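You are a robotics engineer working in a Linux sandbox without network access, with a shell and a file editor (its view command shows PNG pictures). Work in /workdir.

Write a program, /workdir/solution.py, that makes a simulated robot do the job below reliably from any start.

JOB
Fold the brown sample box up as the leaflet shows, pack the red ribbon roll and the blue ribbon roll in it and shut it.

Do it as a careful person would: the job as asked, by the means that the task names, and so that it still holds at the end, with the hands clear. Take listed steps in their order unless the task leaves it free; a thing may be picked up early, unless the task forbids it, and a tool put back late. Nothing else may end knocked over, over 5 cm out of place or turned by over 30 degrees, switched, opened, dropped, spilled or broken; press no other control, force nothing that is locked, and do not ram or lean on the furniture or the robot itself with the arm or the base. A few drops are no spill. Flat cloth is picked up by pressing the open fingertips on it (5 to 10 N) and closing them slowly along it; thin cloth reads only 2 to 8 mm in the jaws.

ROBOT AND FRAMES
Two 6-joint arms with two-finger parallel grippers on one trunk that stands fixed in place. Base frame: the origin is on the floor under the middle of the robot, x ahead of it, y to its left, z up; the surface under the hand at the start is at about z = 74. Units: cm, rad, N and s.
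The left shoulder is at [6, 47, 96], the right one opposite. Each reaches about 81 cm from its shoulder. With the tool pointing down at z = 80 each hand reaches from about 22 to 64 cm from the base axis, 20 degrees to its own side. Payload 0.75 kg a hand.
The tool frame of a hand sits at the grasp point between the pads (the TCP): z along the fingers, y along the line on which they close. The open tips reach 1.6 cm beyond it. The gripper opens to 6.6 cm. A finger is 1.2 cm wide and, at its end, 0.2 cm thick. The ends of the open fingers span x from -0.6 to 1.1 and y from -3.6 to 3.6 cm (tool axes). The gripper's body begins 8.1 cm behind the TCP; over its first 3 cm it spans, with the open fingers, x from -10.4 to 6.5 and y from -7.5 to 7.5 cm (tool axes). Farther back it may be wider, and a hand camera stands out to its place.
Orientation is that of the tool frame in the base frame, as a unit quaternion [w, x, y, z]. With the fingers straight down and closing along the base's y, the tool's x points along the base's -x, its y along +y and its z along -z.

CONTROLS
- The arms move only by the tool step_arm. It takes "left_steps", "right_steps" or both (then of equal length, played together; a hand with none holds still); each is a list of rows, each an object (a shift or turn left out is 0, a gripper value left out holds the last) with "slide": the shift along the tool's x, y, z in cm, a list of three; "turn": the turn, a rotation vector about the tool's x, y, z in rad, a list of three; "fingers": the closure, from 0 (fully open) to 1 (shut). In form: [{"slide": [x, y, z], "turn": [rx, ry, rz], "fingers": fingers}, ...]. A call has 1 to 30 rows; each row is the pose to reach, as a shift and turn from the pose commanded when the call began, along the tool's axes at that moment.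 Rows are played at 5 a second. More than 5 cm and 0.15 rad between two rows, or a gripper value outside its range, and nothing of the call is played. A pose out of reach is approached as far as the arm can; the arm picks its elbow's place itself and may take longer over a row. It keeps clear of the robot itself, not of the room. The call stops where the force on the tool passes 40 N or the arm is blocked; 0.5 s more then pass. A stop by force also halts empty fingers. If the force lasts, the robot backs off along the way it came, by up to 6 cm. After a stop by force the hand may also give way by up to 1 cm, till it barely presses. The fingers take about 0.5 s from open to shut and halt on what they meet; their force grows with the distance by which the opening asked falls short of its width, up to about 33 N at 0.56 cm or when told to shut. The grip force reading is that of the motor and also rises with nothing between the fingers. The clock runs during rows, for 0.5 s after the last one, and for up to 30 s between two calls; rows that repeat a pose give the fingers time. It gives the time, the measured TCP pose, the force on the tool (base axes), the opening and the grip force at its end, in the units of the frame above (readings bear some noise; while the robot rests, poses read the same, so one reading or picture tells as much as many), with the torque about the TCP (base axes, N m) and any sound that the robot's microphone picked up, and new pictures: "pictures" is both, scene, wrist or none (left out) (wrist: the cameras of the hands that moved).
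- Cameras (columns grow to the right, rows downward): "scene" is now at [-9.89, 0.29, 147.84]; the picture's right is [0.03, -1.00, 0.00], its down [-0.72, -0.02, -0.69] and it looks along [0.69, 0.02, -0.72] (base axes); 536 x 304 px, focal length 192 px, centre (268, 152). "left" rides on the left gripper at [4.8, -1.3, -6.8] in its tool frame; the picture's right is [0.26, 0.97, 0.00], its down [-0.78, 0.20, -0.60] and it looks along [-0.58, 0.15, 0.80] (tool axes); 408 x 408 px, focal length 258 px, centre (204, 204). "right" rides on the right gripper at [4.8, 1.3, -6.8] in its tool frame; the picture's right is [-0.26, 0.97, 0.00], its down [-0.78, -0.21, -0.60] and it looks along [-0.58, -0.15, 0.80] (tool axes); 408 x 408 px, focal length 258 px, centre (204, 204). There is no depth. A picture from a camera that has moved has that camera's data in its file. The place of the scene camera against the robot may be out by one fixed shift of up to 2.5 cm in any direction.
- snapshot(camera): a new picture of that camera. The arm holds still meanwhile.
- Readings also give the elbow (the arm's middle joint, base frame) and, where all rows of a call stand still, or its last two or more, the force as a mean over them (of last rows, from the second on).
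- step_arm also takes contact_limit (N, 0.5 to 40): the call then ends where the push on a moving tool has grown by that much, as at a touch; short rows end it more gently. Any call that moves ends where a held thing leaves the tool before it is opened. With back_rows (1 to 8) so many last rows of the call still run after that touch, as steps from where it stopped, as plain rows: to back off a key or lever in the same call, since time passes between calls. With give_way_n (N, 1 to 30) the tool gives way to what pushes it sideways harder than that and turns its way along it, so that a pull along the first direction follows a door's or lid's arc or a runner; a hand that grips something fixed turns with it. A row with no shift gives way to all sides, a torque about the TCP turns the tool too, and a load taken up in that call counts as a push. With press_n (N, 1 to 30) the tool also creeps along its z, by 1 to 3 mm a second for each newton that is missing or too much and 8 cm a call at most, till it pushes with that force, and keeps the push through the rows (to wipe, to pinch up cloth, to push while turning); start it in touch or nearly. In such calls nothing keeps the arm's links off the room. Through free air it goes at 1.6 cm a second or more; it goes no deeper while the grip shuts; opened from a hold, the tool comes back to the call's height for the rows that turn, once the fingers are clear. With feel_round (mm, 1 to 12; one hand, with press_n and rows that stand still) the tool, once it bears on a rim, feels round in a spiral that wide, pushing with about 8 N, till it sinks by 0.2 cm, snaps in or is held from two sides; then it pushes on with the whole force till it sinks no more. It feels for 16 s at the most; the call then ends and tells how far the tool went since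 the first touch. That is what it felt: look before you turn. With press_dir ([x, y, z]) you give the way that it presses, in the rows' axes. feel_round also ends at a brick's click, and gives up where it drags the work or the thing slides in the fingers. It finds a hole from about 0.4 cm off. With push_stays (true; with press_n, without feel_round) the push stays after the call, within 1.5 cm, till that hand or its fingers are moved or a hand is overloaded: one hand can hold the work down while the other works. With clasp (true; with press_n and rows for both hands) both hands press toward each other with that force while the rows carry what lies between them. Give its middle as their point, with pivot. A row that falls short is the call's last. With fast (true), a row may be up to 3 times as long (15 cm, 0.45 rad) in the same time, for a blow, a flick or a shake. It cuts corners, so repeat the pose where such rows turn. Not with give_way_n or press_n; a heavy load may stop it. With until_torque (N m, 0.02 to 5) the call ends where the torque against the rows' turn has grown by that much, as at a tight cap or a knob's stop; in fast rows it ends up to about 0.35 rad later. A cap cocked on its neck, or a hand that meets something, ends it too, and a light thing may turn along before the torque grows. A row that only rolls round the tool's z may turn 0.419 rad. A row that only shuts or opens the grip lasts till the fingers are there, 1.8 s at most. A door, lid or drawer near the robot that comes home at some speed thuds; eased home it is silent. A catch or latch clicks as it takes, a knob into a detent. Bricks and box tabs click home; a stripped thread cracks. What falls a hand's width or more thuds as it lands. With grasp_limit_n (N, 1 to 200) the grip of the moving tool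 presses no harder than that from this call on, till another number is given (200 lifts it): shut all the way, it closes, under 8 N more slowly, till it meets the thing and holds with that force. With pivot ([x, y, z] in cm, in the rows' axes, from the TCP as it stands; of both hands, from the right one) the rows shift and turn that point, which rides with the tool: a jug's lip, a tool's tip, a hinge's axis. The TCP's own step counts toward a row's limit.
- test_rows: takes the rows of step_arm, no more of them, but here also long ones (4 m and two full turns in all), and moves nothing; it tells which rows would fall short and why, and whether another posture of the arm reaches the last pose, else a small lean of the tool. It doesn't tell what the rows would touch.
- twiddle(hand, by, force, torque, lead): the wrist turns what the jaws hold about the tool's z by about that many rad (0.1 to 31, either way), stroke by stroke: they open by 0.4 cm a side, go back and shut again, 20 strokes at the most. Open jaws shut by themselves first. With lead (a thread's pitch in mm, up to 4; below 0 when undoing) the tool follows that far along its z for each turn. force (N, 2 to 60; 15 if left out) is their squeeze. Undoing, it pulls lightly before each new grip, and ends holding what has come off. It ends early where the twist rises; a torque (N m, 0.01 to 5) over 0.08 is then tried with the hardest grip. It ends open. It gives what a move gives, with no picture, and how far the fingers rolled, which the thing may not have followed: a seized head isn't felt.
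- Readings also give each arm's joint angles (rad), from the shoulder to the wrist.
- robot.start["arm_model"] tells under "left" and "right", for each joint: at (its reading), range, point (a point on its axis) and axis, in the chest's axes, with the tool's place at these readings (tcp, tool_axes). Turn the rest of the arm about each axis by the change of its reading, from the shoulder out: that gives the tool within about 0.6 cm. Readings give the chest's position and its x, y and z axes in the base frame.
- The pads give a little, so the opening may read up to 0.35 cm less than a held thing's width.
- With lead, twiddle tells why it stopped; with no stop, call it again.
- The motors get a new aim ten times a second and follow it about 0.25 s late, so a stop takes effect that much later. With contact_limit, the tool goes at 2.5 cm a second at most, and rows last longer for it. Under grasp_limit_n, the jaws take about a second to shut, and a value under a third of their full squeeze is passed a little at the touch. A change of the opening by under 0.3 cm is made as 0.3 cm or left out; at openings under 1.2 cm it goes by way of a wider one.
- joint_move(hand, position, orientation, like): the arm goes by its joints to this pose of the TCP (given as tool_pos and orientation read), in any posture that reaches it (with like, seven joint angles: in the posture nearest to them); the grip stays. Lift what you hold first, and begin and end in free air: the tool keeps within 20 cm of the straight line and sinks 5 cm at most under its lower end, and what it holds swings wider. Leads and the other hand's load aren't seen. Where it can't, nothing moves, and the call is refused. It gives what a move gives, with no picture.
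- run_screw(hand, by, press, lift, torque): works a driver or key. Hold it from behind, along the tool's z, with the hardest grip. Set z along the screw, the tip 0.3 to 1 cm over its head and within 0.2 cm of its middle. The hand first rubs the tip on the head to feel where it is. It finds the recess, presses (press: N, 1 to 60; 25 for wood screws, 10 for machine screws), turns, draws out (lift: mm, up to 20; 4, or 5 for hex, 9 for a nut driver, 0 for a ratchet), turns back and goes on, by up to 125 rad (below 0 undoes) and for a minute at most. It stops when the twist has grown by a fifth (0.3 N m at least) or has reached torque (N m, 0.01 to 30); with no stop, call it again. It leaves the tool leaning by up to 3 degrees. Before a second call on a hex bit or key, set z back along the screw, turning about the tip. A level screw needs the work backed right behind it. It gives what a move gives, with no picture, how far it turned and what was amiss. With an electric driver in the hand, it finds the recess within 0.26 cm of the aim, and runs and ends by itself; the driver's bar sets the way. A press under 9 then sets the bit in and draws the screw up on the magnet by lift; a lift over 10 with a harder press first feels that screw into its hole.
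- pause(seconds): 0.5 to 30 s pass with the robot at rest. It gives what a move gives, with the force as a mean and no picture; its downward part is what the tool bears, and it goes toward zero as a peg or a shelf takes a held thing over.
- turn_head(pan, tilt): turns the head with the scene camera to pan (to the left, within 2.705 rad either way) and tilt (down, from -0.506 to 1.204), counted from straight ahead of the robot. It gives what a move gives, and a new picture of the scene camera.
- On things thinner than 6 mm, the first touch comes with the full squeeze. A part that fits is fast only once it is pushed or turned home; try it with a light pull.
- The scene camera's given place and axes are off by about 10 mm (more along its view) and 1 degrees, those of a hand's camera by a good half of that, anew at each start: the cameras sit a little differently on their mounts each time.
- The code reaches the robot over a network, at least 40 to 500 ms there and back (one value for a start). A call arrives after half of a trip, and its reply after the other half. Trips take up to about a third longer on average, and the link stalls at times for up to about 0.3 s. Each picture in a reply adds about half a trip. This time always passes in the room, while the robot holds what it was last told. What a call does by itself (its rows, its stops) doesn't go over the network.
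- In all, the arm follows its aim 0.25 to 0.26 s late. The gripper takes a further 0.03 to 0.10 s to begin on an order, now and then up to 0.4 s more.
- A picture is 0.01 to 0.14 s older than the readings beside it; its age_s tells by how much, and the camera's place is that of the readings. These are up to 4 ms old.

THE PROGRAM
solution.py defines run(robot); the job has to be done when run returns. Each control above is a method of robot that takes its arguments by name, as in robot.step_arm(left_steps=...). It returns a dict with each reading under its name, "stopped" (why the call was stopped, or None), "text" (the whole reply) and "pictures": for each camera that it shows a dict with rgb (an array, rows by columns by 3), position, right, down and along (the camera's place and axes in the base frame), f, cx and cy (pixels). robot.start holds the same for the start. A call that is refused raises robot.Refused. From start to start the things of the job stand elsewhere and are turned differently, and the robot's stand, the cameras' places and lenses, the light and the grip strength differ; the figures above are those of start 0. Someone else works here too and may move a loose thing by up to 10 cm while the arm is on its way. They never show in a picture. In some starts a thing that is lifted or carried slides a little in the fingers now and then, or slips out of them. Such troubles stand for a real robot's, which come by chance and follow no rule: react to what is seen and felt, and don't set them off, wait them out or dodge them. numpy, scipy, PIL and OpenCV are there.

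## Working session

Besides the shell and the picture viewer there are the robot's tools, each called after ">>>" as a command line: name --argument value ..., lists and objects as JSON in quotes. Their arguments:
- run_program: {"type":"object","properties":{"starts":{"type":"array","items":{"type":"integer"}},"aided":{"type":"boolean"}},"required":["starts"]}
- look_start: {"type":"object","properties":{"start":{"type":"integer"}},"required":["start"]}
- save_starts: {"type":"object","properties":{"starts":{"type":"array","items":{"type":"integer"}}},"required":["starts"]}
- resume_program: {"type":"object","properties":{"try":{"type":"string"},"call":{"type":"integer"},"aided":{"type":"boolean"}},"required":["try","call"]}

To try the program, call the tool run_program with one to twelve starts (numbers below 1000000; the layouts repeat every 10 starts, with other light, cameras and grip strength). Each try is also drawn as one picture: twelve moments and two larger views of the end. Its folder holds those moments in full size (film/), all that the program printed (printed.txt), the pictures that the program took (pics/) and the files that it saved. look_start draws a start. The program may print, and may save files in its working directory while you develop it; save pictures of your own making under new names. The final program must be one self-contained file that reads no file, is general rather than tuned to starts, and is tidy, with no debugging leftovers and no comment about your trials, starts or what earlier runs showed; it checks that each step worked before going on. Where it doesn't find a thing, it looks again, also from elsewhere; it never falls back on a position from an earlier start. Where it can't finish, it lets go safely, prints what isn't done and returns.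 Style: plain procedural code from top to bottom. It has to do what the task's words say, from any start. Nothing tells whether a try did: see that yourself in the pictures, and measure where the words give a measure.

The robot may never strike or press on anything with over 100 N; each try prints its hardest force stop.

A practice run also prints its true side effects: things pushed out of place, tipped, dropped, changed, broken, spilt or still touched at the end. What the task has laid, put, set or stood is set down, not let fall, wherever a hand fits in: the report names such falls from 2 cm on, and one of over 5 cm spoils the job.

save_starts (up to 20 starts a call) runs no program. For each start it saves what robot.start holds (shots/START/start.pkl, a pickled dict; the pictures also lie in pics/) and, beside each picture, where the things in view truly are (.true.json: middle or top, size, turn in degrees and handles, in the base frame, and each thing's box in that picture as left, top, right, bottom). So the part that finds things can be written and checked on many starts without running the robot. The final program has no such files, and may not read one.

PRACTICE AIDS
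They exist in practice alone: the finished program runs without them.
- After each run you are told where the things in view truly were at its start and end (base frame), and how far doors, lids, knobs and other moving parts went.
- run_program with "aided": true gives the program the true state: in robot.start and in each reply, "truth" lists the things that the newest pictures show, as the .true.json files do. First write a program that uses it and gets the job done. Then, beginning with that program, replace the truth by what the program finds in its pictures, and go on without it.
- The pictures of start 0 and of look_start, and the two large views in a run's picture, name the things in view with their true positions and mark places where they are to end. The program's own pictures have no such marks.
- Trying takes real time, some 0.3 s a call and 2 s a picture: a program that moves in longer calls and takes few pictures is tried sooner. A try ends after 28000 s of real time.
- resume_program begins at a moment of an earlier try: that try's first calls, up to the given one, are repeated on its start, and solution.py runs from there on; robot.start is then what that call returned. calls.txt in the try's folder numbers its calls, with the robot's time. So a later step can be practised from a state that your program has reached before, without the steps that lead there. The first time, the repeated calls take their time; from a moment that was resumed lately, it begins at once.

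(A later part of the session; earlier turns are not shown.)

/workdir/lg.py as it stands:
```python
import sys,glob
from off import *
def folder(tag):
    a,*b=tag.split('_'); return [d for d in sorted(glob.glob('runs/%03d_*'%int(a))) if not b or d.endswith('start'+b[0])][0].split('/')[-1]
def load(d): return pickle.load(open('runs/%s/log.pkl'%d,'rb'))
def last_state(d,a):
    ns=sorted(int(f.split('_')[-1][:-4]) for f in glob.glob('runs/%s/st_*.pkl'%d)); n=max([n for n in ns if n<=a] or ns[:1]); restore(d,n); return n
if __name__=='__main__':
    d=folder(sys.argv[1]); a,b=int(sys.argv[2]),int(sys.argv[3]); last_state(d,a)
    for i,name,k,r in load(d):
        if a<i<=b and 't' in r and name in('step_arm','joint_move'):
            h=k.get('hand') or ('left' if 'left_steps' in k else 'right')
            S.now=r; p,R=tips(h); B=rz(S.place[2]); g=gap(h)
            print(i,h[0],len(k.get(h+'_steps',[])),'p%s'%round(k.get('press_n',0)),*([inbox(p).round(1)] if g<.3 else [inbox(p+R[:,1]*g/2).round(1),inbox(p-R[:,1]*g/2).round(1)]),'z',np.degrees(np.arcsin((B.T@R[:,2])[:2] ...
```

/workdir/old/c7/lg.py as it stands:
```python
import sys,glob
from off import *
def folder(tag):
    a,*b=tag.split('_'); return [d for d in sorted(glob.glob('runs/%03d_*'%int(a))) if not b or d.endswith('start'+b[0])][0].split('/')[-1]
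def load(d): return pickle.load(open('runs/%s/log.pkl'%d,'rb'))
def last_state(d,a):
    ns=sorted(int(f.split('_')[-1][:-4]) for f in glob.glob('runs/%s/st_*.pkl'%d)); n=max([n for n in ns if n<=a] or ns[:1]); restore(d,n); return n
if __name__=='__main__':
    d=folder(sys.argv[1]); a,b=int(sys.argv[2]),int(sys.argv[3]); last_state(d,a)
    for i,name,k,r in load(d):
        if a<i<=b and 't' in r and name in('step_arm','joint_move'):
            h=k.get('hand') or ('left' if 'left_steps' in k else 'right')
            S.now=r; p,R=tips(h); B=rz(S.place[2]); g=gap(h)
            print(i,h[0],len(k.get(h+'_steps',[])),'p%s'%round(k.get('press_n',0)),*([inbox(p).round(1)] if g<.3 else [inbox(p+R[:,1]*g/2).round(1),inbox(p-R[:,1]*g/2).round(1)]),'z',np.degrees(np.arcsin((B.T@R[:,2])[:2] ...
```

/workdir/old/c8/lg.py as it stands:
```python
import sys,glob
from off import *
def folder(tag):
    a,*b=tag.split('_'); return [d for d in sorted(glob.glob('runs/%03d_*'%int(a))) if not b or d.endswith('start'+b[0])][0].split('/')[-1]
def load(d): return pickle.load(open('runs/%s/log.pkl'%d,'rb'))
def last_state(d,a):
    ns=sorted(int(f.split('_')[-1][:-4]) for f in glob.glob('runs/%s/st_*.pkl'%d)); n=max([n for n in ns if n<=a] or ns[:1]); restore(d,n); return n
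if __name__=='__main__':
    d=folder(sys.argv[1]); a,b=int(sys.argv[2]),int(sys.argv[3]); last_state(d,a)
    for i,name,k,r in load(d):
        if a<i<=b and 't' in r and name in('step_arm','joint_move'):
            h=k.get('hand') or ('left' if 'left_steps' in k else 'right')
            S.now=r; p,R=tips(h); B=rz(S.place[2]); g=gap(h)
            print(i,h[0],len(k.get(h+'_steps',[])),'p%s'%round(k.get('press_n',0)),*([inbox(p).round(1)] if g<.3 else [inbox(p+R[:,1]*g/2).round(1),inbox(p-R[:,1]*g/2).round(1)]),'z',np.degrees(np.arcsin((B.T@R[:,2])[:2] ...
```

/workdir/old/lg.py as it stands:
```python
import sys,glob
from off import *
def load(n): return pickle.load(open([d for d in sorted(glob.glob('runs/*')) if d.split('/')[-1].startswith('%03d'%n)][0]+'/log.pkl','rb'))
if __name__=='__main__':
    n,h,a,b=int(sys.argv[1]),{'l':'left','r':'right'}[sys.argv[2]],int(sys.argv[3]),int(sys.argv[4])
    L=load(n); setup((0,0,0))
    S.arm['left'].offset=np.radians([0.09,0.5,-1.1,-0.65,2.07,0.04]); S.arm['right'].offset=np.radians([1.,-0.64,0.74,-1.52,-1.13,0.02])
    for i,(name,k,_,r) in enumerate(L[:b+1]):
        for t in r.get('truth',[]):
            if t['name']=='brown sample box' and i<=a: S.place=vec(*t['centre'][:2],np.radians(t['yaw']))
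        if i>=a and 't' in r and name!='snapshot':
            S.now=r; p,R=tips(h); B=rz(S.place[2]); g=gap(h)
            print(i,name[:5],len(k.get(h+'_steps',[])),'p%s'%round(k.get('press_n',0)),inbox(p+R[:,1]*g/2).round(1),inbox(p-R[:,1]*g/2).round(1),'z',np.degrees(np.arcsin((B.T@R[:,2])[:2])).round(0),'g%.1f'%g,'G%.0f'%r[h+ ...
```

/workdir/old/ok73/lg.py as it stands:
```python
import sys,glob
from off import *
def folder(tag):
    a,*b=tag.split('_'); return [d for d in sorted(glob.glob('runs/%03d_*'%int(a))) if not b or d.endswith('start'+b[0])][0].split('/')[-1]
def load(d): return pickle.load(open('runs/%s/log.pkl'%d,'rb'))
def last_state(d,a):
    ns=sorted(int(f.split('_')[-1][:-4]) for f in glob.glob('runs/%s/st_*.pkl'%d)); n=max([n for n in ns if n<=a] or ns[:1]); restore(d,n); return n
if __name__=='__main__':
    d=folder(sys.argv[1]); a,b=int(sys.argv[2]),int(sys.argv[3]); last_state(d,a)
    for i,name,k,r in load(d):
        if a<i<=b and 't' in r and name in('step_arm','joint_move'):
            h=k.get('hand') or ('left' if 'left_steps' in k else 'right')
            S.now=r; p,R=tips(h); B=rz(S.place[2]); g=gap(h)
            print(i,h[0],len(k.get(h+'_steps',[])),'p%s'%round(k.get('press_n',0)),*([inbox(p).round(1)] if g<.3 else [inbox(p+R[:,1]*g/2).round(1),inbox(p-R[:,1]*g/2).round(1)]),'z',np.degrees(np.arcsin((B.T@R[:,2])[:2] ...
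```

```bash
cd /workdir && cat m7.py m6.py hook.py; python3 m7.py 78
```

```text
from lg import *
# roll_over summary: m7.py RUN
import re
for d in sorted(glob.glob('runs/%03d_*'%int(sys.argv[1]))):
    dd=d.split('/')[-1]; txt=open(d+'/dev.txt').read(); L=load(dd)
    for m in re.finditer(r'(\d+) roll_over',txt):
        n=int(m[1]); last={}; rows=[]
        for i,name,k,r in L:
            for t in r.get('truth',[]):
                if 'now' in t: last[SHORT.get(t['name'].replace('brown sample box','').strip())]=t['now']
            if i>n and name=='step_arm' and k.get('grasp_limit_n')==200 and len(rows)<16 and not (rows and i>rows[-1][0]+2):
                h='left' if 'left_steps' in k else 'right'
                rows.append((i,dict(last),r[h+'_force'][2],r[h+'_finger_gap'],r.get('stopped')))
        f=lambda s:' '.join('%s%.0f'%(k,s.get(k,-1)) for k in ('LS','RS','LFE','RFE','FW','WT','IW'))
        w=max(rows,key=lambda x:x[2]); a=[x for x in rows if x[3]<5.8 and x[1]['FW']>85]
        print(dd[-2:],n,'|',f(rows[0][1]),'|',f(a[0][1]) if a else '','| maxF %.0f'%w[2],'end',' '.join('%s%.0f'%(k,rows[-1][1][k]) for k in('WT','IW')),'STOP' if rows[-1][4] and 'left the' not in rows[-1][4] else '')
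from lg import *
# both hands + truth angles: m6.py RUN_START a b KEYS
d=folder(sys.argv[1]); a,b=int(sys.argv[2]),int(sys.argv[3]); last_state(d,a); B=rz(S.place[2]).T; K=sys.argv[4].split(',')
f=lambda v,n=1:' '.join('%.*f'%(n,x) for x in v)
for i,name,k,r in load(d):
    if a<=i<=b and 't' in r and name!='pause':
        S.now=r; T={SHORT.get(t['name'].replace('brown sample box','').strip(),t['name'].replace('brown sample box','').strip()):t for t in r.get('truth',[])}
        h=k.get('hand') or ('left' if 'left_steps' in k else 'right'); bx=T.get('')
        print(i,h[0],'p%d'%k.get('press_n',0),'[%s] g%.1f F[%s]'%(f(inbox(tips(h)[0])),gap(h),f(B@vec(*r[h+'_force']),0)),'box[%s]'%f(inbox(vec(*bx['centre']))) if bx else '',*['%s=%.0f'%(n,T[n]['now']) for n in K if n in T],'STOP' if r.get('stopped') else '',r.get('heard') or '')


# ================================================================ dev hook
import pickle, time, traceback, os
np.set_printoptions(precision=2, suppress=True, linewidth=170)
LOG=[]; D=SimpleNamespace(n=0,verbose=set(),file=None,depth=[],T={},t0=time.time())
SHORT={'left side':'LS','right side':'RS','left front ear':'LFE','right front ear':'RFE','left back ear':'LBE','right back ear':'RBE','front wall':'FW','wall top':'WT','inner wall':'IW','back wall':'BW','lid':'LID','left lid wing':'LW','right lid wing':'RW','lid flap':'FL'}
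def log(*a):
    if D.file is None: D.file=open('dev.txt','w')
    print(D.n,*a,file=D.file,flush=True)
_call=call
def call(name,**k):
    D.n+=1
    try: r=_call(name,**k)
    except S.robot.Refused as e:
        log('REFUSED',name,str(e)[:100]); raise
    LOG.append((D.n,name,k,r))
    if r.get('stopped') and 'left the tool' not in r['stopped']: log('STOP',D.depth[-1:],name,r['stopped'][:110])
    for key in r:
        if 'out of reach' in key: log('REACH',key)
    if r.get('heard'): log('HEARD',r['heard'])
    for t in r.get('truth',[]):
        n=t['name'].replace('brown sample box','').strip()
        D.T[n if 'roll' not in n else n+str(np.round(t['centre'][:2]))]=t
    return r
def inbox(p): return rz(S.place[2]).T@(p-at(0,0))
def brief(h,tag='',*cams):
    D.T={}
    for c in cams or ['scene']: call('snapshot',camera=c)
    T=D.T; p,R=tips(h); b=T.get('',{})
    log(' ',tag,h[0],inbox(p).round(1),'g%.1f'%gap(h),(rz(S.place[2]).T@vec(*S.now[h+'_force'])).round(0),'box',inbox(vec(*b['centre']))[:2].round(1) if b else '',b.get('tilt'),*['%s=%.0f'%(SHORT[n],T[n]['now']) for n in SHORT if n in T and n in S.expected])
def save():
    d={k:v for k,v in vars(S).items() if k!='robot'}
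    if S.hold: d['hold']=SimpleNamespace(**{**vars(S.hold),'kind':(S.hold.kind[0].__name__,S.hold.kind[1])})
    d['elbow_room']=S.elbow_room.astype(np.float16)
    d['now']={k:v for k,v in S.now.items() if k!='pictures'}
    os.makedirs('st',exist_ok=True); pickle.dump(d,open('st_%d.pkl'%D.n,'wb'))
def lift_chart(covered):
    x,y=np.mgrid[:CHART[0],:CHART[1]]; spots=np.dstack([x,y-70,0*x+74.]).reshape(-1,3); sight=spots-(-10,0,148); sight/=np.hypot(sight[:,:1],sight[:,1:2])
    covered=covered.astype(np.uint8); depth=sum(mapped(covered,spots-k*sight) for k in range(10)).reshape(CHART)
    return distance_transform_edt(np.arange(HEADROOM)>=3*(covered*depth)[...,None])
def restore(d,n):
    vars(S).update(pickle.load(open('/workdir/runs/%s/st_%d.pkl'%(d,n),'rb'))); D.n=n
    if S.elbow_room.ndim==2: S.elbow_room=lift_chart(S.elbow_room==0)
    S.elbow_room=S.elbow_room.astype(float)
    if S.hold: S.hold.kind=(globals()[S.hold.kind[0]],S.hold.kind[1])
_look=look
def look():
    old=dict(S.angles); D.T={}; t=time.process_time(); _look(); T=D.T; b=T.get('',{})
    e=np.r_[S.place[:2]-b['centre'][:2],(np.degrees(S.place[2])-b['yaw']+180)%360-180] if b else np.zeros(3)
    log('look t%.0f'%S.now['t'],'(%.1f %.1f %.0f)'%(*S.place[:2],np.degrees(S.place[2])),'e(%.1f %.1f %.0f)'%tuple(e),
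        *['%s=%.0f'%(SHORT[n],S.angles[n])+('/%.0f'%T[n]['now'] if n in T else '') for n in SHORT if abs(S.angles[n]-old[n])>3 or n in T and abs(T[n]['now']-S.angles[n])>4],
        'cpu%.0f'%(time.process_time()-t))
    save()
def wrap(name,show=True):
    f=globals()[name]
    def g(*a,**k):
        if show: log(name,*[x for x in a if isinstance(x,(str,int,float,np.ndarray))])
        D.depth.append(name)
        try: return f(*a,**k)
        except Upset:
            if show: log('UPSET in',name,[x.name+':%d'%x.lineno for x in traceback.extract_tb(__import__('sys').exc_info()[2])][-3:])
            raise
        finally: D.depth.pop()
    g.__name__=name; globals()[name]=g
for _n in 'stroke bend erect carry drag fold_ear raise_front roll_over lift_lid tuck_lid press_lid move_roll withdraw'.split(): wrap(_n)
_refine=refine
def refine(*a,**k):
    r=_refine(*a,**k)
    if len(a)>4: log('calibrated miss %.2f'%r[1],*[np.degrees(S.errors[CAMERAS[h]][6:]).round(1) for h in HANDS])
    return r
_moved=box_moved
def box_moved():
    r=_moved()
    if r: log('BOX MOVED')
    return r
_trace=trace
def trace(plan,path,press,hold=0,**k):
    _trace(plan,path,press,hold,**k)
    if hold: brief(plan.h,'bent: want %s got %.0f'%(np.round(path[-1],1),rolled(plan,tips(plan.h))))
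_feasible=feasible
def feasible(plan):
    if plan.score<.6: log('  score %.1f margin %.1f'%(plan.score,plan.margin),getattr(plan,'h',''))
    return _feasible(plan)
_arrange=arrange
def arrange(p,*a):
    t=time.process_time(); r=_arrange(p,*a); t=time.process_time()-t
    if t>8: log('  arrange',p.__name__,'%.1f cpu%.0f'%(r.score,t))
    return r
_strive=strive
def strive(h,*a,**k):
    r=_strive(h,*a,**k)
    if D.verbose&set(D.depth): brief(h,'%s short %.1f'%(inbox(a[0]).round(1),r))
    return r
def resume(d,n,*steps):
    r=S.robot; restore(d,n); S.robot=r
    try:
        for step in steps: step()
    except GiveUp as e: log('GIVE UP',e); withdraw()
_run=run
def run(robot):
    try:
        if 'test' in globals():
            robot.start.setdefault('chest position',[0,0,96]); S.robot=robot; test()
        else: _run(robot)
    except Exception:
        log(traceback.format_exc()); raise
    finally:
        log('end real %.0f'%(time.time()-D.t0)); pickle.dump(LOG,open('log.pkl','wb'))
47 558 | LS81 RS82 LFE83 RFE88 FW38 WT1 IW33 | LS80 RS81 LFE97 RFE99 FW92 WT14 IW85 | maxF 16 end WT54 IW120 
50 672 | LS81 RS85 LFE84 RFE84 FW36 WT1 IW30 | LS80 RS83 LFE92 RFE94 FW91 WT14 IW92 | maxF 14 end WT17 IW108 
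50 739 | LS81 RS85 LFE84 RFE84 FW49 WT6 IW60 | LS89 RS89 LFE89 RFE89 FW85 WT13 IW122 | maxF 5 end WT36 IW130 
50 859 | LS84 RS85 LFE84 RFE84 FW51 WT42 IW72 |  | maxF 21 end WT57 IW63 
50 931 | LS81 RS85 LFE84 RFE84 FW42 WT43 IW69 |  | maxF 16 end WT63 IW107 
50 1060 | LS81 RS85 LFE84 RFE84 FW24 WT45 IW76 |  | maxF 9 end WT63 IW105 
51 572 | LS80 RS82 LFE83 RFE85 FW38 WT1 IW29 | LS79 RS81 LFE101 RFE106 FW92 WT16 IW75 | maxF 27 end WT18 IW75 
51 635 | LS80 RS82 LFE83 RFE85 FW49 WT6 IW41 | LS80 RS81 LFE95 RFE96 FW91 WT15 IW84 | maxF 15 end WT45 IW118 
52 573 | LS82 RS83 LFE83 RFE86 FW37 WT1 IW33 | LS80 RS82 LFE94 RFE96 FW91 WT13 IW90 | maxF 12 end WT53 IW121 
53 564 | LS79 RS83 LFE84 RFE86 FW38 WT1 IW30 | LS79 RS82 LFE104 RFE114 FW93 WT16 IW75 | maxF 30 end WT20 IW74 
53 628 | LS79 RS84 LFE84 RFE87 FW50 WT7 IW43 | LS80 RS83 LFE92 RFE94 FW91 WT15 IW92 | maxF 13 end WT50 IW122 
54 544 | LS81 RS82 LFE83 RFE87 FW36 WT1 IW33 | LS80 RS82 LFE92 RFE93 FW91 WT13 IW95 | maxF 15 end WT54 IW120 
55 604 | LS83 RS81 LFE86 RFE88 FW39 WT1 IW32 | LS82 RS81 LFE96 RFE94 FW91 WT12 IW92 | maxF 14 end WT53 IW121 
56 663 | LS82 RS83 LFE83 RFE84 FW38 WT1 IW37 | LS81 RS82 LFE94 RFE95 FW91 WT12 IW93 | maxF 11 end WT52 IW120 
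57 663 | LS79 RS82 LFE82 RFE87 FW38 WT1 IW32 | LS79 RS81 LFE102 RFE108 FW93 WT14 IW76 | maxF 24 end WT16 IW76 
57 725 | LS79 RS82 LFE82 RFE87 FW50 WT5 IW44 | LS79 RS82 LFE92 RFE94 FW91 WT11 IW87 | maxF 16 end WT17 IW106 
57 790 | LS79 RS82 LFE82 RFE88 FW50 WT5 IW60 | LS84 RS82 LFE93 RFE89 FW86 WT10 IW101 | maxF 9 end WT48 IW123 
58 617 | LS83 RS83 LFE84 RFE85 FW37 WT1 IW33 | LS82 RS82 LFE90 RFE90 FW90 WT12 IW100 | maxF 12 end WT48 IW123 
60 654 | LS82 RS85 LFE83 RFE83 FW41 WT1 IW34 | LS80 RS83 LFE92 RFE93 FW91 WT1 IW94 | maxF 13 end WT1 IW122 
66 671 | LS83 RS83 LFE86 RFE87 FW38 WT1 IW32 | LS82 RS82 LFE91 RFE91 FW90 WT12 IW101 | maxF 10 end WT53 IW121 
```

```bash
cd /workdir && python3 m6.py 78_50 672 860 LS,RS,FW,WT,IW | cut -c1-150 | head -170
```

```text
673 r p0 [0.0 4.5 9.3] g6.6 F[7 5 1] box[-0.1 -0.2 0.1] LS=81 RS=85 FW=37 WT=1 IW=30  
675 r p0 [-0.0 4.4 9.1] g0.1 F[5 4 1] box[-0.1 -0.2 0.1] LS=81 RS=85 FW=37 WT=1 IW=30  
676 r p0 [0.2 4.6 1.1] g0.1 F[1 1 2] box[-0.1 -0.2 0.1] LS=81 RS=85 FW=37 WT=1  
677 r p6 [0.2 4.5 0.4] g0.1 F[5 5 8] box[-0.1 -0.3 0.1] LS=81 RS=85 FW=37 WT=1  
678 r p14 [0.0 4.3 0.4] g0.0 F[0 1 17] box[-0.3 -0.5 0.1] LS=81 RS=85 FW=36 WT=1  
679 r p23 [-0.0 4.2 0.5] g0.0 F[1 3 24] box[-0.3 -0.6 0.1] LS=81 RS=85 FW=36 WT=1  
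680 r p23 [-0.1 4.2 0.5] g0.0 F[1 3 24] box[-0.3 -0.6 0.1] LS=81 RS=85 FW=36 WT=1  
684 l p0 [-0.0 -16.6 13.7] g6.6 F[6 -4 1] box[-0.4 -0.6 0.1] LS=81 RS=85 FW=36 WT=1 IW=30  
685 l p0 [-0.2 -16.5 13.7] g0.0 F[6 -4 1] box[-0.4 -0.6 0.1] LS=81 RS=85 FW=36 WT=1 IW=30  
686 l p0 [-0.1 -16.6 4.7] g0.0 F[3 -2 3] box[-0.4 -0.7 0.1] LS=81 RS=85 FW=36 WT=1 IW=30  
687 l p0 [-0.1 -14.7 5.5] g0.0 F[2 -2 -3] box[-0.4 -0.7 0.1] LS=81 RS=85 FW=36 WT=1 IW=30  
688 l p0 [-0.3 -12.7 6.3] g3.0 F[6 -7 3] box[-0.4 -0.7 0.1] LS=81 RS=84 FW=59 WT=2 IW=31  
689 l p0 [-0.6 -10.2 6.1] g6.0 F[6 -8 3] box[-0.4 -0.7 0.1] LS=80 RS=84 FW=80 WT=4 IW=37  
690 l p0 [-0.5 -10.2 6.1] g6.0 F[6 -7 3] box[-0.4 -0.7 0.1] LS=80 RS=84 FW=81 WT=4 IW=38  
691 l p0 [-0.5 -8.4 5.4] g6.3 F[6 -8 4] box[-0.4 -0.7 0.1] LS=80 RS=84 FW=91 WT=8 IW=48  
692 l p0 [-0.5 -7.9 4.4] g6.3 F[7 -8 5] box[-0.4 -0.7 0.1] LS=80 RS=83 FW=92 WT=14 IW=67  
693 l p0 [-0.5 -7.7 4.2] g6.3 F[2 -3 6] box[-0.4 -0.7 0.1] LS=80 RS=83 FW=92 WT=14 IW=70  
694 l p0 [-0.6 -7.6 3.6] g5.7 F[5 -7 9] box[-0.4 -0.7 0.1] LS=80 RS=83 FW=91 WT=14 IW=92  
695 l p0 [-0.7 -7.5 3.2] g5.7 F[-3 -1 10] box[-0.4 -0.7 0.1] LS=81 RS=83 FW=91 WT=13 IW=97  
696 l p0 [-0.6 -7.1 3.4] g4.1 F[2 -4 12] box[-0.4 -0.7 0.1] LS=82 RS=83 FW=91 WT=14 IW=104  
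697 l p0 [-0.7 -7.3 3.1] g4.1 F[-5 7 14] box[-0.4 -0.7 0.1] LS=83 RS=83 FW=90 WT=17 IW=108  
698 l p0 [-0.5 -7.9 2.3] g5.7 F[-5 5 8] box[-0.4 -0.7 0.1] LS=84 RS=84 FW=90 WT=19 IW=112  
699 l p0 [0.0 -9.9 11.6] g5.6 F[1 0 -4] box[-0.4 -0.8 0.1] LS=81 RS=84 FW=51 WT=6 IW=61  
700 r p0 [-0.5 3.7 0.6] g1.4 F[1 1 22] box[-0.2 -0.6 0.1] LS=81 RS=84 FW=50 WT=6 IW=61  
701 r p0 [0.1 6.1 9.2] g1.5 F[0 0 -5] box[0.6 0.3 0.1] LS=81 RS=84 FW=49 WT=6 IW=61  
702 r p0 [7.5 31.1 25.0] g1.5 F[-7 1 -0] box[0.6 0.3 0.1] LS=81 RS=84 FW=49 WT=6 IW=61  
703 r p0 [7.6 31.1 25.0] g6.6 F[-5 0 0] box[0.6 0.3 0.1] LS=81 RS=84 FW=49 WT=6 IW=61  
704 l p0 [6.0 -35.7 23.0] g5.6 F[-5 1 -1] box[0.6 0.3 0.1] FW=49 WT=6 IW=61  
705 l p0 [6.0 -35.7 23.2] g6.6 F[-3 -0 0] box[0.6 0.3 0.1] FW=49 WT=6 IW=61  
714 l p0 [8.6 -2.4 11.2] g6.6 F[5 -13 -1] box[0.6 0.3 0.1] LS=81 RS=84 FW=49 WT=6 IW=61  
716 l p0 [8.5 -2.4 2.2] g5.4 F[-1 2 1] box[0.6 0.3 0.1] LS=81 RS=84 FW=49 WT=6 IW=61  
717 l p0 [8.5 -2.5 2.0] g0.2 F[-2 3 4] box[0.8 0.2 0.2] LS=81 RS=89 FW=49 WT=6 IW=61  
718 l p0 [8.5 -2.5 2.0] g0.2 F[-2 4 4] box[0.8 0.2 0.2] LS=81 RS=89 FW=49 WT=6 IW=61  
719 l p0 [8.5 -2.5 1.9] g4.0 F[-2 3 1] box[0.8 0.2 0.1] LS=81 RS=85 FW=49 WT=6 IW=61  
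720 l p0 [8.5 -2.4 11.2] g4.0 F[0 -0 -4] box[0.8 0.2 0.1] LS=81 RS=85 FW=49 WT=6 IW=61  
721 l p0 [5.9 -35.8 23.0] g4.0 F[-6 -0 -1] box[0.8 0.2 0.1] FW=49 WT=6 IW=61  
722 l p0 [5.9 -35.8 23.0] g6.6 F[-5 0 -1] box[0.8 0.2 0.1] FW=49 WT=6 IW=61  
727 r p0 [-6.9 3.4 11.3] g6.6 F[9 9 -0] box[0.8 0.2 0.1] LS=81 RS=85 FW=49 WT=6 IW=61  
729 r p0 [-7.0 3.3 2.3] g5.5 F[-2 -0 2] box[0.8 0.2 0.1] LS=81 RS=85 FW=49 WT=6 IW=61  
730 r p0 [-6.9 3.4 2.2] g0.2 F[-3 -2 6] box[0.8 0.3 0.1] LS=88 RS=85 FW=49 WT=6 IW=61  
731 r p0 [-6.9 3.3 2.2] g0.2 F[-2 -2 5] box[0.8 0.3 0.1] LS=88 RS=85 FW=49 WT=6 IW=61  
732 r p0 [-6.8 3.5 2.1] g4.0 F[1 1 2] box[0.8 0.3 0.1] LS=81 RS=85 FW=49 WT=6 IW=61  
733 r p0 [-6.9 3.3 11.0] g4.0 F[0 -0 -4] box[0.8 0.3 0.1] LS=81 RS=85 FW=49 WT=6 IW=61  
734 r p0 [7.4 31.2 25.0] g4.0 F[-6 1 -1] box[0.8 0.3 0.1] FW=49 WT=6 IW=61  
735 r p0 [7.5 31.2 25.0] g6.6 F[-6 2 -1] box[0.8 0.3 0.1] FW=49 WT=6 IW=61  
740 r p0 [0.8 5.0 9.2] g6.6 F[6 6 1] box[0.8 0.3 0.1] LS=81 RS=85 FW=49 WT=6 IW=61  
742 r p0 [0.6 4.9 9.2] g0.1 F[3 4 1] box[0.8 0.3 0.1] LS=81 RS=85 FW=49 WT=6 IW=61  
743 r p0 [1.0 5.0 1.2] g0.1 F[-1 -1 2] box[0.8 0.3 0.1] LS=81 RS=85 FW=49 WT=6 IW=61  
744 r p6 [1.0 4.9 0.5] g0.1 F[3 4 9] box[0.7 0.1 0.1] LS=81 RS=85 FW=49 WT=6 IW=61  
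745 r p14 [0.9 4.8 0.5] g0.1 F[-0 1 17] box[0.7 0.1 0.1] LS=81 RS=85 FW=49 WT=6 IW=61  
746 r p23 [0.8 4.8 0.4] g0.0 F[1 3 24] box[0.6 0.0 0.1] LS=81 RS=85 FW=49 WT=6 IW=60  
747 r p23 [0.8 4.8 0.4] g0.0 F[3 3 24] box[0.6 0.0 0.1] LS=81 RS=85 FW=49 WT=6 IW=60  
751 l p0 [1.1 -13.1 16.6] g6.6 F[6 -4 0] box[0.6 -0.1 0.1] LS=81 RS=85 FW=49 WT=6 IW=60  
752 l p0 [1.0 -13.1 16.6] g0.0 F[5 -4 0] box[0.6 -0.1 0.1] LS=81 RS=85 FW=49 WT=6 IW=60  
753 l p0 [1.3 -13.1 7.6] g0.0 F[-2 1 3] box[0.6 -0.1 0.1] LS=81 RS=85 FW=49 WT=6 IW=60  
754 l p0 [1.0 -11.2 6.7] g0.0 F[5 -5 2] box[0.6 -0.1 0.1] LS=81 RS=85 FW=49 WT=6 IW=60  
755 l p0 [0.9 -10.0 6.2] g3.0 F[4 -6 4] box[0.6 -0.1 0.1] LS=81 RS=85 FW=54 WT=7 IW=72  
756 l p0 [0.8 -8.5 5.5] g6.0 F[5 -6 4] box[0.6 -0.1 0.1] LS=81 RS=84 FW=66 WT=8 IW=77  
757 l p0 [0.7 -7.3 4.6] g6.5 F[4 -6 4] box[0.6 -0.1 0.1] LS=80 RS=84 FW=75 WT=9 IW=84  
758 l p0 [0.8 -7.2 3.8] g6.5 F[4 -5 4] box[0.5 -0.0 0.1] LS=80 RS=84 FW=77 WT=10 IW=93  
759 l p0 [0.7 -6.9 3.3] g5.7 F[4 -4 5] box[0.5 -0.0 0.1] LS=85 RS=85 FW=80 WT=12 IW=103  
760 l p0 [0.7 -6.9 3.1] g5.7 F[-3 4 5] box[0.5 -0.0 0.1] LS=86 RS=86 FW=81 WT=12 IW=106  
761 l p0 [0.8 -6.8 2.9] g4.1 F[2 -1 4] box[0.5 -0.1 0.1] LS=88 RS=88 FW=84 WT=12 IW=117  
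762 l p0 [0.8 -7.0 2.6] g4.1 F[-7 12 2] box[0.5 -0.1 0.1] LS=89 RS=89 FW=85 WT=13 IW=122  
763 l p0 [0.9 -7.3 2.5] g2.1 F[-4 6 2] box[0.6 -0.4 0.1] LS=89 RS=89 FW=90 WT=17 IW=135 STOP 
764 l p0 [1.0 -7.3 2.6] g2.1 F[5 -3 -0] box[0.6 -0.4 0.1] LS=89 RS=89 FW=90 WT=17 IW=135  
765 l p0 [1.0 -7.6 2.5] g1.4 F[6 -7 3] box[0.6 -0.5 0.1] LS=90 RS=90 FW=90 WT=36 IW=130  
766 l p0 [2.6 -7.7 3.5] g1.7 F[-7 9 -5] box[1.0 -0.7 0.1] LS=89 RS=89 FW=90 WT=26 IW=130  
767 l p0 [2.7 -7.7 3.4] g1.6 F[-5 8 2] box[1.0 -0.7 0.1] LS=89 RS=89 FW=90 WT=27 IW=131  
768 l p0 [3.1 -7.7 2.9] g1.7 F[-5 4 9] box[1.0 -0.7 0.1] LS=89 RS=89 FW=90 WT=30 IW=130  
769 l p0 [3.4 -7.7 2.7] g1.7 F[-3 -1 5] box[1.0 -0.7 0.1] LS=89 RS=89 FW=90 WT=32 IW=130  
770 r p6 [1.0 4.1 0.5] g0.0 F[4 2 9] box[1.0 -0.7 0.1] LS=89 RS=89 FW=90 WT=33 IW=129  
771 r p0 [2.0 5.4 6.8] g0.0 F[0 -0 -5] box[1.3 -0.6 0.1] LS=89 RS=89 FW=90 WT=33 IW=129  
772 r p0 [2.0 5.5 6.7] g0.0 F[-7 -6 -4] box[1.4 -0.6 0.1] LS=89 RS=89 FW=90 WT=33 IW=129  
773 r p0 [-3.1 -9.1 11.7] g0.0 F[7 5 4] box[1.4 -0.6 0.1] LS=89 RS=89 FW=90 WT=33 IW=129  
774 r p0 [-2.9 -9.1 6.6] g0.0 F[7 5 4] box[1.4 -0.6 0.1] LS=89 RS=89 FW=90 WT=33 IW=129  
775 r p5 [-2.9 -9.3 5.8] g0.0 F[9 6 8] box[1.2 -0.6 0.1] LS=89 RS=89 FW=90 WT=33 IW=129  
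776 r p12 [-2.9 -9.4 5.7] g0.0 F[10 8 13] box[1.1 -0.7 0.2] LS=89 RS=89 FW=90 WT=33 IW=129  
777 r p19 [-2.9 -9.5 5.7] g0.0 F[10 6 19] box[1.0 -0.7 0.1] LS=89 RS=89 FW=90 WT=34 IW=129  
778 r p26 [-3.0 -9.5 5.7] g0.0 F[13 6 27] box[0.9 -0.7 0.1] LS=89 RS=89 FW=90 WT=35 IW=129  
779 r p26 [-3.0 -9.4 5.7] g0.0 F[9 -1 27] box[0.8 -0.7 0.1] LS=89 RS=90 FW=90 WT=37 IW=128  
780 r p5 [-3.0 -9.3 5.7] g0.0 F[-2 -9 9] box[0.8 -0.6 0.1] LS=89 RS=90 FW=91 WT=46 IW=123  
781 r p0 [-3.0 -8.6 5.6] g0.0 F[-3 -9 4] box[1.0 -0.5 0.1] LS=88 RS=88 FW=90 WT=45 IW=123  
782 r p0 [-3.0 -8.6 5.8] g0.0 F[8 6 5] box[1.0 -0.5 0.1] LS=88 RS=88 FW=90 WT=44 IW=123  
783 l p0 [4.5 -7.6 2.3] g0.9 F[0 -2 4] box[1.0 -0.5 0.2] LS=88 RS=88 FW=91 WT=56 IW=123  
784 l p0 [4.5 -7.6 2.3] g0.9 F[-0 -1 4] box[1.0 -0.5 0.2] LS=88 RS=88 FW=91 WT=58 IW=121  
785 r p0 [-3.0 -8.9 6.3] g0.0 F[-7 -6 -7] box[1.3 -0.4 0.2] LS=88 RS=88 FW=90 WT=59 IW=120  
786 r p0 [-3.0 -8.9 6.4] g0.0 F[-7 -6 -6] box[1.3 -0.3 0.2] LS=88 RS=88 FW=90 WT=59 IW=120  
787 r p5 [-2.9 -9.4 5.6] g0.0 F[7 8 7] box[1.3 -0.4 0.2] LS=88 RS=88 FW=90 WT=59 IW=120  
788 r p12 [-3.0 -9.5 5.6] g0.0 F[10 8 14] box[1.1 -0.4 0.2] LS=88 RS=88 FW=90 WT=59 IW=120  
789 r p19 [-3.0 -9.5 5.5] g0.0 F[8 7 19] box[1.1 -0.5 0.1] LS=88 RS=88 FW=90 WT=60 IW=120  
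790 r p26 [-3.1 -9.5 5.6] g0.0 F[11 5 26] box[1.0 -0.5 0.1] LS=88 RS=88 FW=90 WT=60 IW=120  
791 r p26 [-3.1 -9.5 5.7] g0.0 F[5 -3 27] box[1.0 -0.4 0.1] LS=88 RS=88 FW=90 WT=60 IW=120  
792 r p5 [-3.1 -9.4 5.6] g0.0 F[-4 -9 10] box[1.0 -0.4 0.1] LS=88 RS=88 FW=90 WT=60 IW=119  
793 r p0 [-2.8 -9.1 5.6] g0.0 F[-6 -11 4] box[1.3 -0.2 0.2] LS=88 RS=88 FW=90 WT=60 IW=119  
794 r p0 [-2.8 -9.0 5.6] g0.0 F[1 -1 5] box[1.4 -0.1 0.2] LS=88 RS=88 FW=90 WT=60 IW=119  
795 l p0 [4.8 -7.3 2.2] g0.9 F[-1 1 3] box[1.4 -0.1 0.2] LS=88 RS=88 FW=90 WT=60 IW=119  
796 l p0 [4.8 -7.3 2.2] g0.9 F[-1 -0 3] box[1.4 -0.1 0.1] LS=88 RS=88 FW=90 WT=60 IW=119  
797 r p0 [-2.8 -8.8 6.3] g0.0 F[-3 -3 -5] box[1.5 -0.1 0.2] LS=88 RS=88 FW=90 WT=60 IW=119  
798 r p0 [-2.8 -8.8 6.5] g0.0 F[-8 -6 -7] box[1.5 -0.1 0.2] LS=88 RS=88 FW=90 WT=60 IW=119  
799 r p5 [-3.1 -9.0 6.4] g0.0 F[8 6 8] box[1.4 -0.2 0.1] LS=88 RS=88 FW=90 WT=60 IW=119  
800 r p12 [-2.8 -9.0 5.6] g0.0 F[9 6 10] box[1.3 -0.2 0.1] LS=88 RS=88 FW=90 WT=60 IW=119  
801 r p19 [-3.1 -9.3 5.6] g0.0 F[11 6 19] box[1.0 -0.5 0.1] LS=88 RS=88 FW=90 WT=60 IW=119  
802 r p26 [-3.1 -9.4 5.6] g0.0 F[9 2 25] box[0.9 -0.5 0.1] LS=88 RS=88 FW=90 WT=60 IW=119  
803 r p26 [-3.1 -9.3 5.6] g0.0 F[5 -6 26] box[0.9 -0.5 0.1] LS=88 RS=88 FW=90 WT=60 IW=119  
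804 r p5 [-3.1 -9.2 5.6] g0.0 F[-3 -12 10] box[0.9 -0.4 0.1] LS=88 RS=88 FW=90 WT=61 IW=119  
805 r p0 [-2.8 -8.9 5.5] g0.0 F[-4 -12 4] box[1.2 -0.2 0.2] LS=88 RS=88 FW=90 WT=61 IW=119  
806 r p0 [-2.8 -8.9 5.6] g0.0 F[5 2 5] box[1.2 -0.2 0.2] LS=88 RS=88 FW=90 WT=61 IW=119  
807 l p0 [4.6 -7.3 2.2] g0.9 F[-1 1 3] box[1.2 -0.2 0.1] LS=88 RS=88 FW=90 WT=61 IW=119  
808 l p0 [4.6 -7.4 2.2] g0.9 F[-1 1 3] box[1.2 -0.2 0.1] LS=88 RS=88 FW=90 WT=61 IW=119  
809 r p0 [-3.2 -8.8 6.6] g0.0 F[-6 -4 -6] box[1.3 -0.1 0.2] LS=88 RS=88 FW=90 WT=61 IW=119  
810 r p5 [-2.9 -9.2 5.7] g0.0 F[9 6 7] box[1.3 -0.2 0.2] LS=88 RS=88 FW=90 WT=60 IW=119  
811 r p12 [-2.9 -9.4 5.6] g0.0 F[10 7 14] box[1.2 -0.3 0.1] LS=88 RS=88 FW=90 WT=60 IW=119  
812 r p19 [-3.0 -9.4 5.6] g0.0 F[10 3 19] box[1.1 -0.3 0.1] LS=88 RS=88 FW=90 WT=60 IW=119  
813 r p26 [-2.9 -9.4 5.6] g0.0 F[9 -0 24] box[1.0 -0.3 0.1] LS=88 RS=88 FW=90 WT=60 IW=119  
814 r p26 [-2.9 -9.4 5.7] g0.0 F[8 -5 27] box[1.0 -0.3 0.1] LS=88 RS=88 FW=90 WT=60 IW=119  
815 l p0 [4.6 -7.4 2.2] g3.0 F[-1 3 2] box[0.9 -0.2 0.1] LS=88 RS=88 FW=90 WT=71 IW=95  
816 r p26 [-2.9 -9.1 5.5] g0.0 F[12 -1 33] box[0.8 -0.1 0.1] LS=89 RS=89 FW=91 WT=75 IW=93  
817 l p0 [8.2 -7.1 11.4] g3.0 F[0 -1 -5] box[0.8 -0.1 0.1] LS=89 RS=89 FW=90 WT=76 IW=92  
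818 r p5 [-3.0 -8.8 5.4] g0.0 F[-1 -9 13] box[0.7 0.2 0.1] LS=89 RS=89 FW=91 WT=76 IW=78  
819 r p0 [-3.2 -7.9 5.4] g0.0 F[-4 -8 8] box[0.6 1.1 0.1] LS=89 RS=89 FW=91 WT=77 IW=76  
820 r p0 [-3.2 -8.0 5.7] g0.0 F[-2 -2 5] box[0.6 1.1 0.1] LS=88 RS=88 FW=90 WT=56 IW=76  
821 r p0 [-3.2 -8.8 12.5] g0.0 F[-1 1 -4] box[0.6 1.3 0.1] LS=84 RS=85 FW=52 WT=42 IW=72  
822 r p0 [7.6 31.2 24.9] g0.0 F[-5 1 -1] box[0.6 1.3 0.1] LS=84 RS=85 FW=52 WT=42 IW=72  
823 r p0 [7.7 31.2 25.0] g6.6 F[-5 1 -2] box[0.6 1.3 0.1] LS=84 RS=85 FW=52 WT=42 IW=72  
824 l p0 [6.1 -35.7 23.1] g3.0 F[-6 -0 -2] box[0.6 1.3 0.1] FW=52 WT=42 IW=72  
825 l p0 [6.1 -35.8 23.1] g6.5 F[-5 1 -1] box[0.6 1.3 0.1] FW=52 WT=42 IW=72  
834 l p0 [8.9 -0.6 11.3] g6.5 F[3 -8 -0] box[0.6 1.3 0.1] LS=84 RS=85 FW=52 WT=42 IW=72  
836 l p0 [8.8 -0.5 2.2] g5.6 F[-1 2 2] box[0.6 1.3 0.1] LS=84 RS=85 FW=52 WT=42 IW=72  
837 l p0 [8.7 -0.5 2.0] g0.2 F[-4 7 5] box[0.9 1.2 0.2] LS=84 RS=90 FW=52 WT=42 IW=72  
838 l p0 [8.8 -0.6 1.9] g0.2 F[-4 7 5] box[0.9 1.2 0.2] LS=84 RS=90 FW=52 WT=42 IW=72  
839 l p0 [8.8 -0.6 1.8] g4.0 F[-3 4 0] box[0.9 1.2 0.1] LS=84 RS=85 FW=52 WT=42 IW=72  
840 l p0 [8.7 -0.5 11.1] g4.0 F[-1 3 -4] box[0.9 1.2 0.1] LS=84 RS=85 FW=52 WT=42 IW=72  
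841 l p0 [5.9 -35.7 23.1] g4.0 F[-6 -1 -1] box[0.9 1.2 0.1] FW=52 WT=42 IW=72  
842 l p0 [6.0 -35.8 23.0] g6.6 F[-5 1 -2] box[0.9 1.2 0.1] FW=52 WT=42 IW=72  
847 r p0 [-7.0 3.5 11.4] g6.6 F[11 11 -1] box[0.9 1.2 0.1] LS=84 RS=85 FW=52 WT=42 IW=72  
849 r p0 [-7.3 3.6 2.1] g5.4 F[-2 -1 2] box[0.9 1.2 0.1] LS=84 RS=85 FW=52 WT=42 IW=72  
850 r p0 [-7.0 3.8 1.5] g0.2 F[5 4 2] box[1.0 1.2 0.2] LS=89 RS=85 FW=51 WT=42 IW=72  
851 r p0 [-7.0 3.8 1.5] g0.2 F[4 4 1] box[1.0 1.2 0.2] LS=89 RS=85 FW=51 WT=42 IW=72  
852 r p0 [-6.9 3.8 1.5] g4.0 F[5 5 1] box[1.0 1.2 0.1] LS=84 RS=85 FW=51 WT=42 IW=72  
853 r p0 [-7.1 3.5 11.1] g4.0 F[0 1 -3] box[1.0 1.2 0.1] LS=84 RS=85 FW=51 WT=42 IW=72  
854 r p0 [7.5 31.1 25.0] g4.0 F[-6 1 0] box[1.0 1.2 0.1] FW=51 WT=42 IW=72  
855 r p0 [7.4 31.2 25.1] g6.6 F[-6 1 0] box[1.0 1.2 0.1] FW=51 WT=42 IW=72  
860 l p0 [9.3 -0.6 11.3] g6.6 F[6 -14 -1] box[1.0 1.2 0.1] LS=84 RS=85 FW=51 WT=42 IW=72  
```

```bash
cd /workdir && python3 m6.py 78_66 671 745 LS,RS,FW,WT,IW | cut -c1-150 | head -80
```

```text
672 r p0 [-0.1 4.5 9.2] g6.6 F[6 5 1] box[-0.2 -0.2 0.1] LS=83 RS=83 FW=38 WT=1 IW=32  
674 r p0 [-0.1 4.4 9.2] g0.0 F[2 2 1] box[-0.2 -0.2 0.1] LS=83 RS=83 FW=38 WT=1 IW=32  
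675 r p0 [0.3 4.5 1.0] g0.0 F[-1 1 3] box[-0.2 -0.2 0.1] LS=83 RS=83 FW=38 WT=1  
676 r p6 [0.2 4.3 0.4] g0.0 F[3 3 10] box[-0.3 -0.3 0.1] LS=83 RS=83 FW=38 WT=1  
677 r p14 [0.1 4.2 0.4] g0.0 F[-0 2 17] box[-0.4 -0.3 0.1] LS=83 RS=83 FW=38 WT=1  
678 r p23 [0.0 4.2 0.4] g0.0 F[-0 3 24] box[-0.4 -0.4 0.1] LS=83 RS=83 FW=38 WT=1  
679 r p23 [0.0 4.2 0.3] g0.0 F[1 3 25] box[-0.4 -0.4 0.1] LS=83 RS=83 FW=38 WT=1  
683 l p0 [-0.0 -16.5 13.9] g6.6 F[5 -4 2] box[-0.4 -0.4 0.1] LS=83 RS=83 FW=38 WT=1 IW=32  
684 l p0 [-0.1 -16.5 13.8] g0.0 F[4 -4 2] box[-0.4 -0.5 0.1] LS=83 RS=83 FW=38 WT=1 IW=32  
685 l p0 [-0.0 -16.4 5.0] g0.0 F[0 -1 3] box[-0.4 -0.5 0.1] LS=83 RS=83 FW=38 WT=1 IW=32  
686 l p0 [-0.2 -14.3 5.8] g0.0 F[5 -4 2] box[-0.4 -0.5 0.1] LS=83 RS=83 FW=38 WT=1 IW=32  
687 l p0 [-0.3 -12.7 6.4] g3.0 F[5 -5 3] box[-0.4 -0.5 0.1] LS=83 RS=83 FW=59 WT=2 IW=33  
688 l p0 [-0.4 -10.2 6.0] g6.0 F[5 -6 2] box[-0.4 -0.5 0.1] LS=82 RS=83 FW=81 WT=4 IW=40  
689 l p0 [-0.4 -10.0 6.0] g6.0 F[5 -7 2] box[-0.4 -0.5 0.1] LS=82 RS=83 FW=81 WT=4 IW=40  
690 l p0 [-0.4 -8.4 5.3] g6.3 F[5 -8 4] box[-0.4 -0.5 0.1] LS=82 RS=83 FW=91 WT=8 IW=51  
691 l p0 [-0.4 -7.9 4.3] g6.3 F[5 -8 6] box[-0.4 -0.5 0.1] LS=82 RS=82 FW=92 WT=14 IW=69  
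692 l p0 [-0.4 -7.8 4.2] g6.3 F[1 -4 7] box[-0.4 -0.5 0.1] LS=82 RS=82 FW=92 WT=14 IW=73  
693 l p0 [-0.1 -7.6 3.2] g5.6 F[4 -6 4] box[-0.4 -0.5 0.1] LS=82 RS=82 FW=90 WT=12 IW=101  
694 l p0 [0.0 -7.2 3.1] g4.0 F[4 -6 8] box[-0.4 -0.5 0.1] LS=83 RS=83 FW=90 WT=12 IW=112  
695 l p0 [0.0 -7.3 2.8] g4.1 F[-5 8 8] box[-0.4 -0.5 0.1] LS=84 RS=84 FW=90 WT=15 IW=114  
696 l p0 [0.0 -7.5 2.8] g2.7 F[1 -0 7] box[-0.4 -0.6 0.1] LS=85 RS=85 FW=90 WT=25 IW=117  
697 l p0 [-0.0 -7.6 2.6] g2.4 F[-6 11 10] box[-0.4 -0.6 0.1] LS=86 RS=86 FW=90 WT=32 IW=117  
698 l p0 [0.1 -8.2 2.0] g1.3 F[-3 6 -0] box[-0.4 -0.6 0.1] LS=88 RS=88 FW=90 WT=52 IW=120 STOP 
699 l p0 [0.1 -8.3 2.1] g1.2 F[5 -6 -0] box[-0.4 -0.6 0.1] LS=88 RS=88 FW=90 WT=53 IW=121  
700 l p0 [1.8 -8.1 3.4] g1.8 F[-7 10 -6] box[-0.4 -0.7 0.1] LS=87 RS=87 FW=89 WT=41 IW=116  
701 l p0 [2.7 -8.2 2.8] g1.8 F[-6 10 -1] box[-0.4 -0.7 0.1] LS=88 RS=88 FW=90 WT=44 IW=122  
702 l p0 [2.9 -8.1 2.6] g1.7 F[2 -5 3] box[-0.4 -0.7 0.1] LS=88 RS=88 FW=90 WT=44 IW=121  
703 r p6 [-0.0 4.0 0.4] g0.0 F[3 4 10] box[-0.4 -0.7 0.1] LS=88 RS=88 FW=90 WT=44 IW=121  
704 r p0 [0.6 4.7 6.9] g0.0 F[1 -1 -4] box[-0.3 -0.7 0.1] LS=88 RS=88 FW=90 WT=44 IW=120  
705 r p0 [0.5 4.6 7.1] g0.0 F[-2 -1 -3] box[-0.3 -0.7 0.1] LS=88 RS=88 FW=90 WT=44 IW=120  
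706 r p0 [-4.0 -9.5 11.7] g0.0 F[6 5 3] box[-0.3 -0.7 0.1] LS=88 RS=88 FW=90 WT=44 IW=120  
707 r p0 [-4.1 -9.6 6.9] g0.0 F[6 3 3] box[-0.3 -0.7 0.1] LS=88 RS=88 FW=90 WT=44 IW=120  
708 r p5 [-4.0 -9.6 5.7] g0.0 F[8 6 9] box[-0.4 -0.8 0.3] LS=88 RS=88 FW=90 WT=44 IW=119  
709 r p12 [-4.0 -9.7 5.7] g0.0 F[6 4 13] box[-0.4 -0.8 0.4] LS=88 RS=88 FW=90 WT=44 IW=119  
710 r p19 [-4.0 -9.8 5.7] g0.0 F[7 4 18] box[-0.5 -0.9 0.5] LS=88 RS=88 FW=90 WT=47 IW=117  
711 r p26 [-4.1 -9.8 5.6] g0.0 F[6 3 25] box[-0.5 -0.9 0.5] LS=88 RS=88 FW=89 WT=54 IW=111  
712 r p26 [-4.1 -9.5 5.5] g0.0 F[2 2 2] box[-0.5 -0.9 0.2] LS=88 RS=88 FW=89 WT=78 IW=89 STOP 
713 r p5 [-4.4 -10.0 5.6] g0.0 F[8 7 10] box[-1.0 -1.2 0.2] LS=88 RS=88 FW=89 WT=70 IW=96  
714 r p0 [-4.4 -10.0 5.6] g0.0 F[-7 -4 -2] box[-1.0 -1.2 0.2] LS=88 RS=88 FW=89 WT=70 IW=96  
715 r p0 [-4.4 -10.0 5.7] g0.0 F[6 5 5] box[-1.0 -1.2 0.2] LS=88 RS=88 FW=89 WT=68 IW=98  
716 l p0 [2.5 -8.4 2.3] g0.8 F[-1 2 -0] box[-0.9 -0.7 0.3] LS=88 RS=88 FW=90 WT=73 IW=108  
717 l p0 [2.5 -8.5 2.3] g0.9 F[-0 -1 0] box[-0.9 -0.8 0.3] LS=88 RS=88 FW=90 WT=72 IW=108  
718 r p0 [-4.0 -9.6 6.2] g0.0 F[-7 -5 -7] box[-0.7 -0.7 0.2] LS=88 RS=88 FW=90 WT=72 IW=108  
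719 r p5 [-4.0 -10.0 5.5] g0.0 F[8 5 6] box[-0.8 -0.8 0.2] LS=88 RS=88 FW=90 WT=72 IW=108  
720 r p12 [-4.0 -10.1 5.4] g0.0 F[7 7 13] box[-0.9 -0.9 0.4] LS=88 RS=88 FW=90 WT=72 IW=108  
721 r p19 [-4.0 -10.2 5.5] g0.0 F[7 4 18] box[-0.9 -0.9 0.4] LS=88 RS=88 FW=90 WT=73 IW=108  
722 r p26 [-4.0 -10.2 5.5] g0.0 F[7 5 25] box[-0.9 -0.9 0.4] LS=89 RS=89 FW=90 WT=81 IW=100  click, click
723 r p26 [-4.0 -10.0 5.4] g0.0 F[2 -1 27] box[-1.0 -0.9 0.2] LS=89 RS=89 FW=90 WT=81 IW=100  
724 l p0 [2.5 -8.4 2.3] g3.0 F[-2 1 -0] box[-1.0 -0.9 0.2] LS=89 RS=89 FW=90 WT=85 IW=95  
725 r p26 [-4.0 -9.9 5.4] g0.0 F[6 0 34] box[-1.0 -0.9 0.1] LS=89 RS=89 FW=90 WT=91 IW=89  
726 l p0 [6.7 -7.8 12.0] g3.0 F[-1 -0 -5] box[-1.0 -0.9 0.1] LS=90 RS=90 FW=90 WT=94 IW=86  
727 r p5 [-4.0 -9.8 5.3] g0.0 F[-5 -9 14] box[-1.0 -0.8 0.1] LS=90 RS=90 FW=91 WT=94 IW=86  
728 r p0 [-3.9 -9.3 5.2] g0.0 F[-6 -8 9] box[-0.9 -0.3 0.1] LS=90 RS=90 FW=90 WT=94 IW=86  
729 r p0 [-3.9 -9.3 5.4] g0.0 F[-1 -2 3] box[-0.8 -0.3 0.2] LS=90 RS=90 FW=90 WT=93 IW=86  
730 r p0 [-4.1 -9.6 12.7] g0.0 F[0 1 -3] box[-0.8 -0.2 0.2] LS=90 RS=90 FW=89 WT=93 IW=86  
731 r p0 [9.4 29.7 25.0] g0.0 F[-5 1 -1] box[-0.8 -0.2 0.2] LS=90 RS=90 FW=89 WT=93 IW=86  
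732 r p0 [9.6 29.7 24.9] g6.6 F[-5 1 0] box[-0.8 -0.2 0.2] LS=90 RS=90 FW=89 WT=93 IW=86  
733 l p0 [6.4 -37.1 23.1] g3.0 F[-5 1 -0] box[-0.8 -0.2 0.2] FW=89 WT=93 IW=86  
734 l p0 [6.4 -37.1 23.1] g6.6 F[3 -0 1] box[-0.8 -0.2 0.2] FW=89 WT=93 IW=86  
739 r p0 [-10.2 21.8 9.0] g6.6 F[9 4 1] box[-0.8 -0.2 0.2] LS=90 RS=90 WT=93 IW=86  
741 r p0 [-10.0 21.8 0.8] g6.1 F[3 2 2] box[-0.8 -0.2 0.2] LS=90 RS=90 WT=93 IW=86  
742 r p6 [-10.1 21.8 0.3] g6.0 F[6 3 11] box[-0.8 -0.2 0.2] LS=90 RS=90 WT=93 IW=86  
743 r p14 [-10.2 21.8 0.3] g6.0 F[-0 -1 16] box[-0.8 -0.2 0.2] LS=90 RS=90 WT=93 IW=86  
744 r p23 [-10.2 21.9 0.1] g5.9 F[3 1 24] box[-0.8 -0.2 0.2] LS=90 RS=90 WT=93 IW=86  
745 r p23 [-10.2 21.9 0.1] g5.9 F[1 0 23] box[-0.8 -0.2 0.2] LS=90 RS=90 WT=93 IW=86  
```

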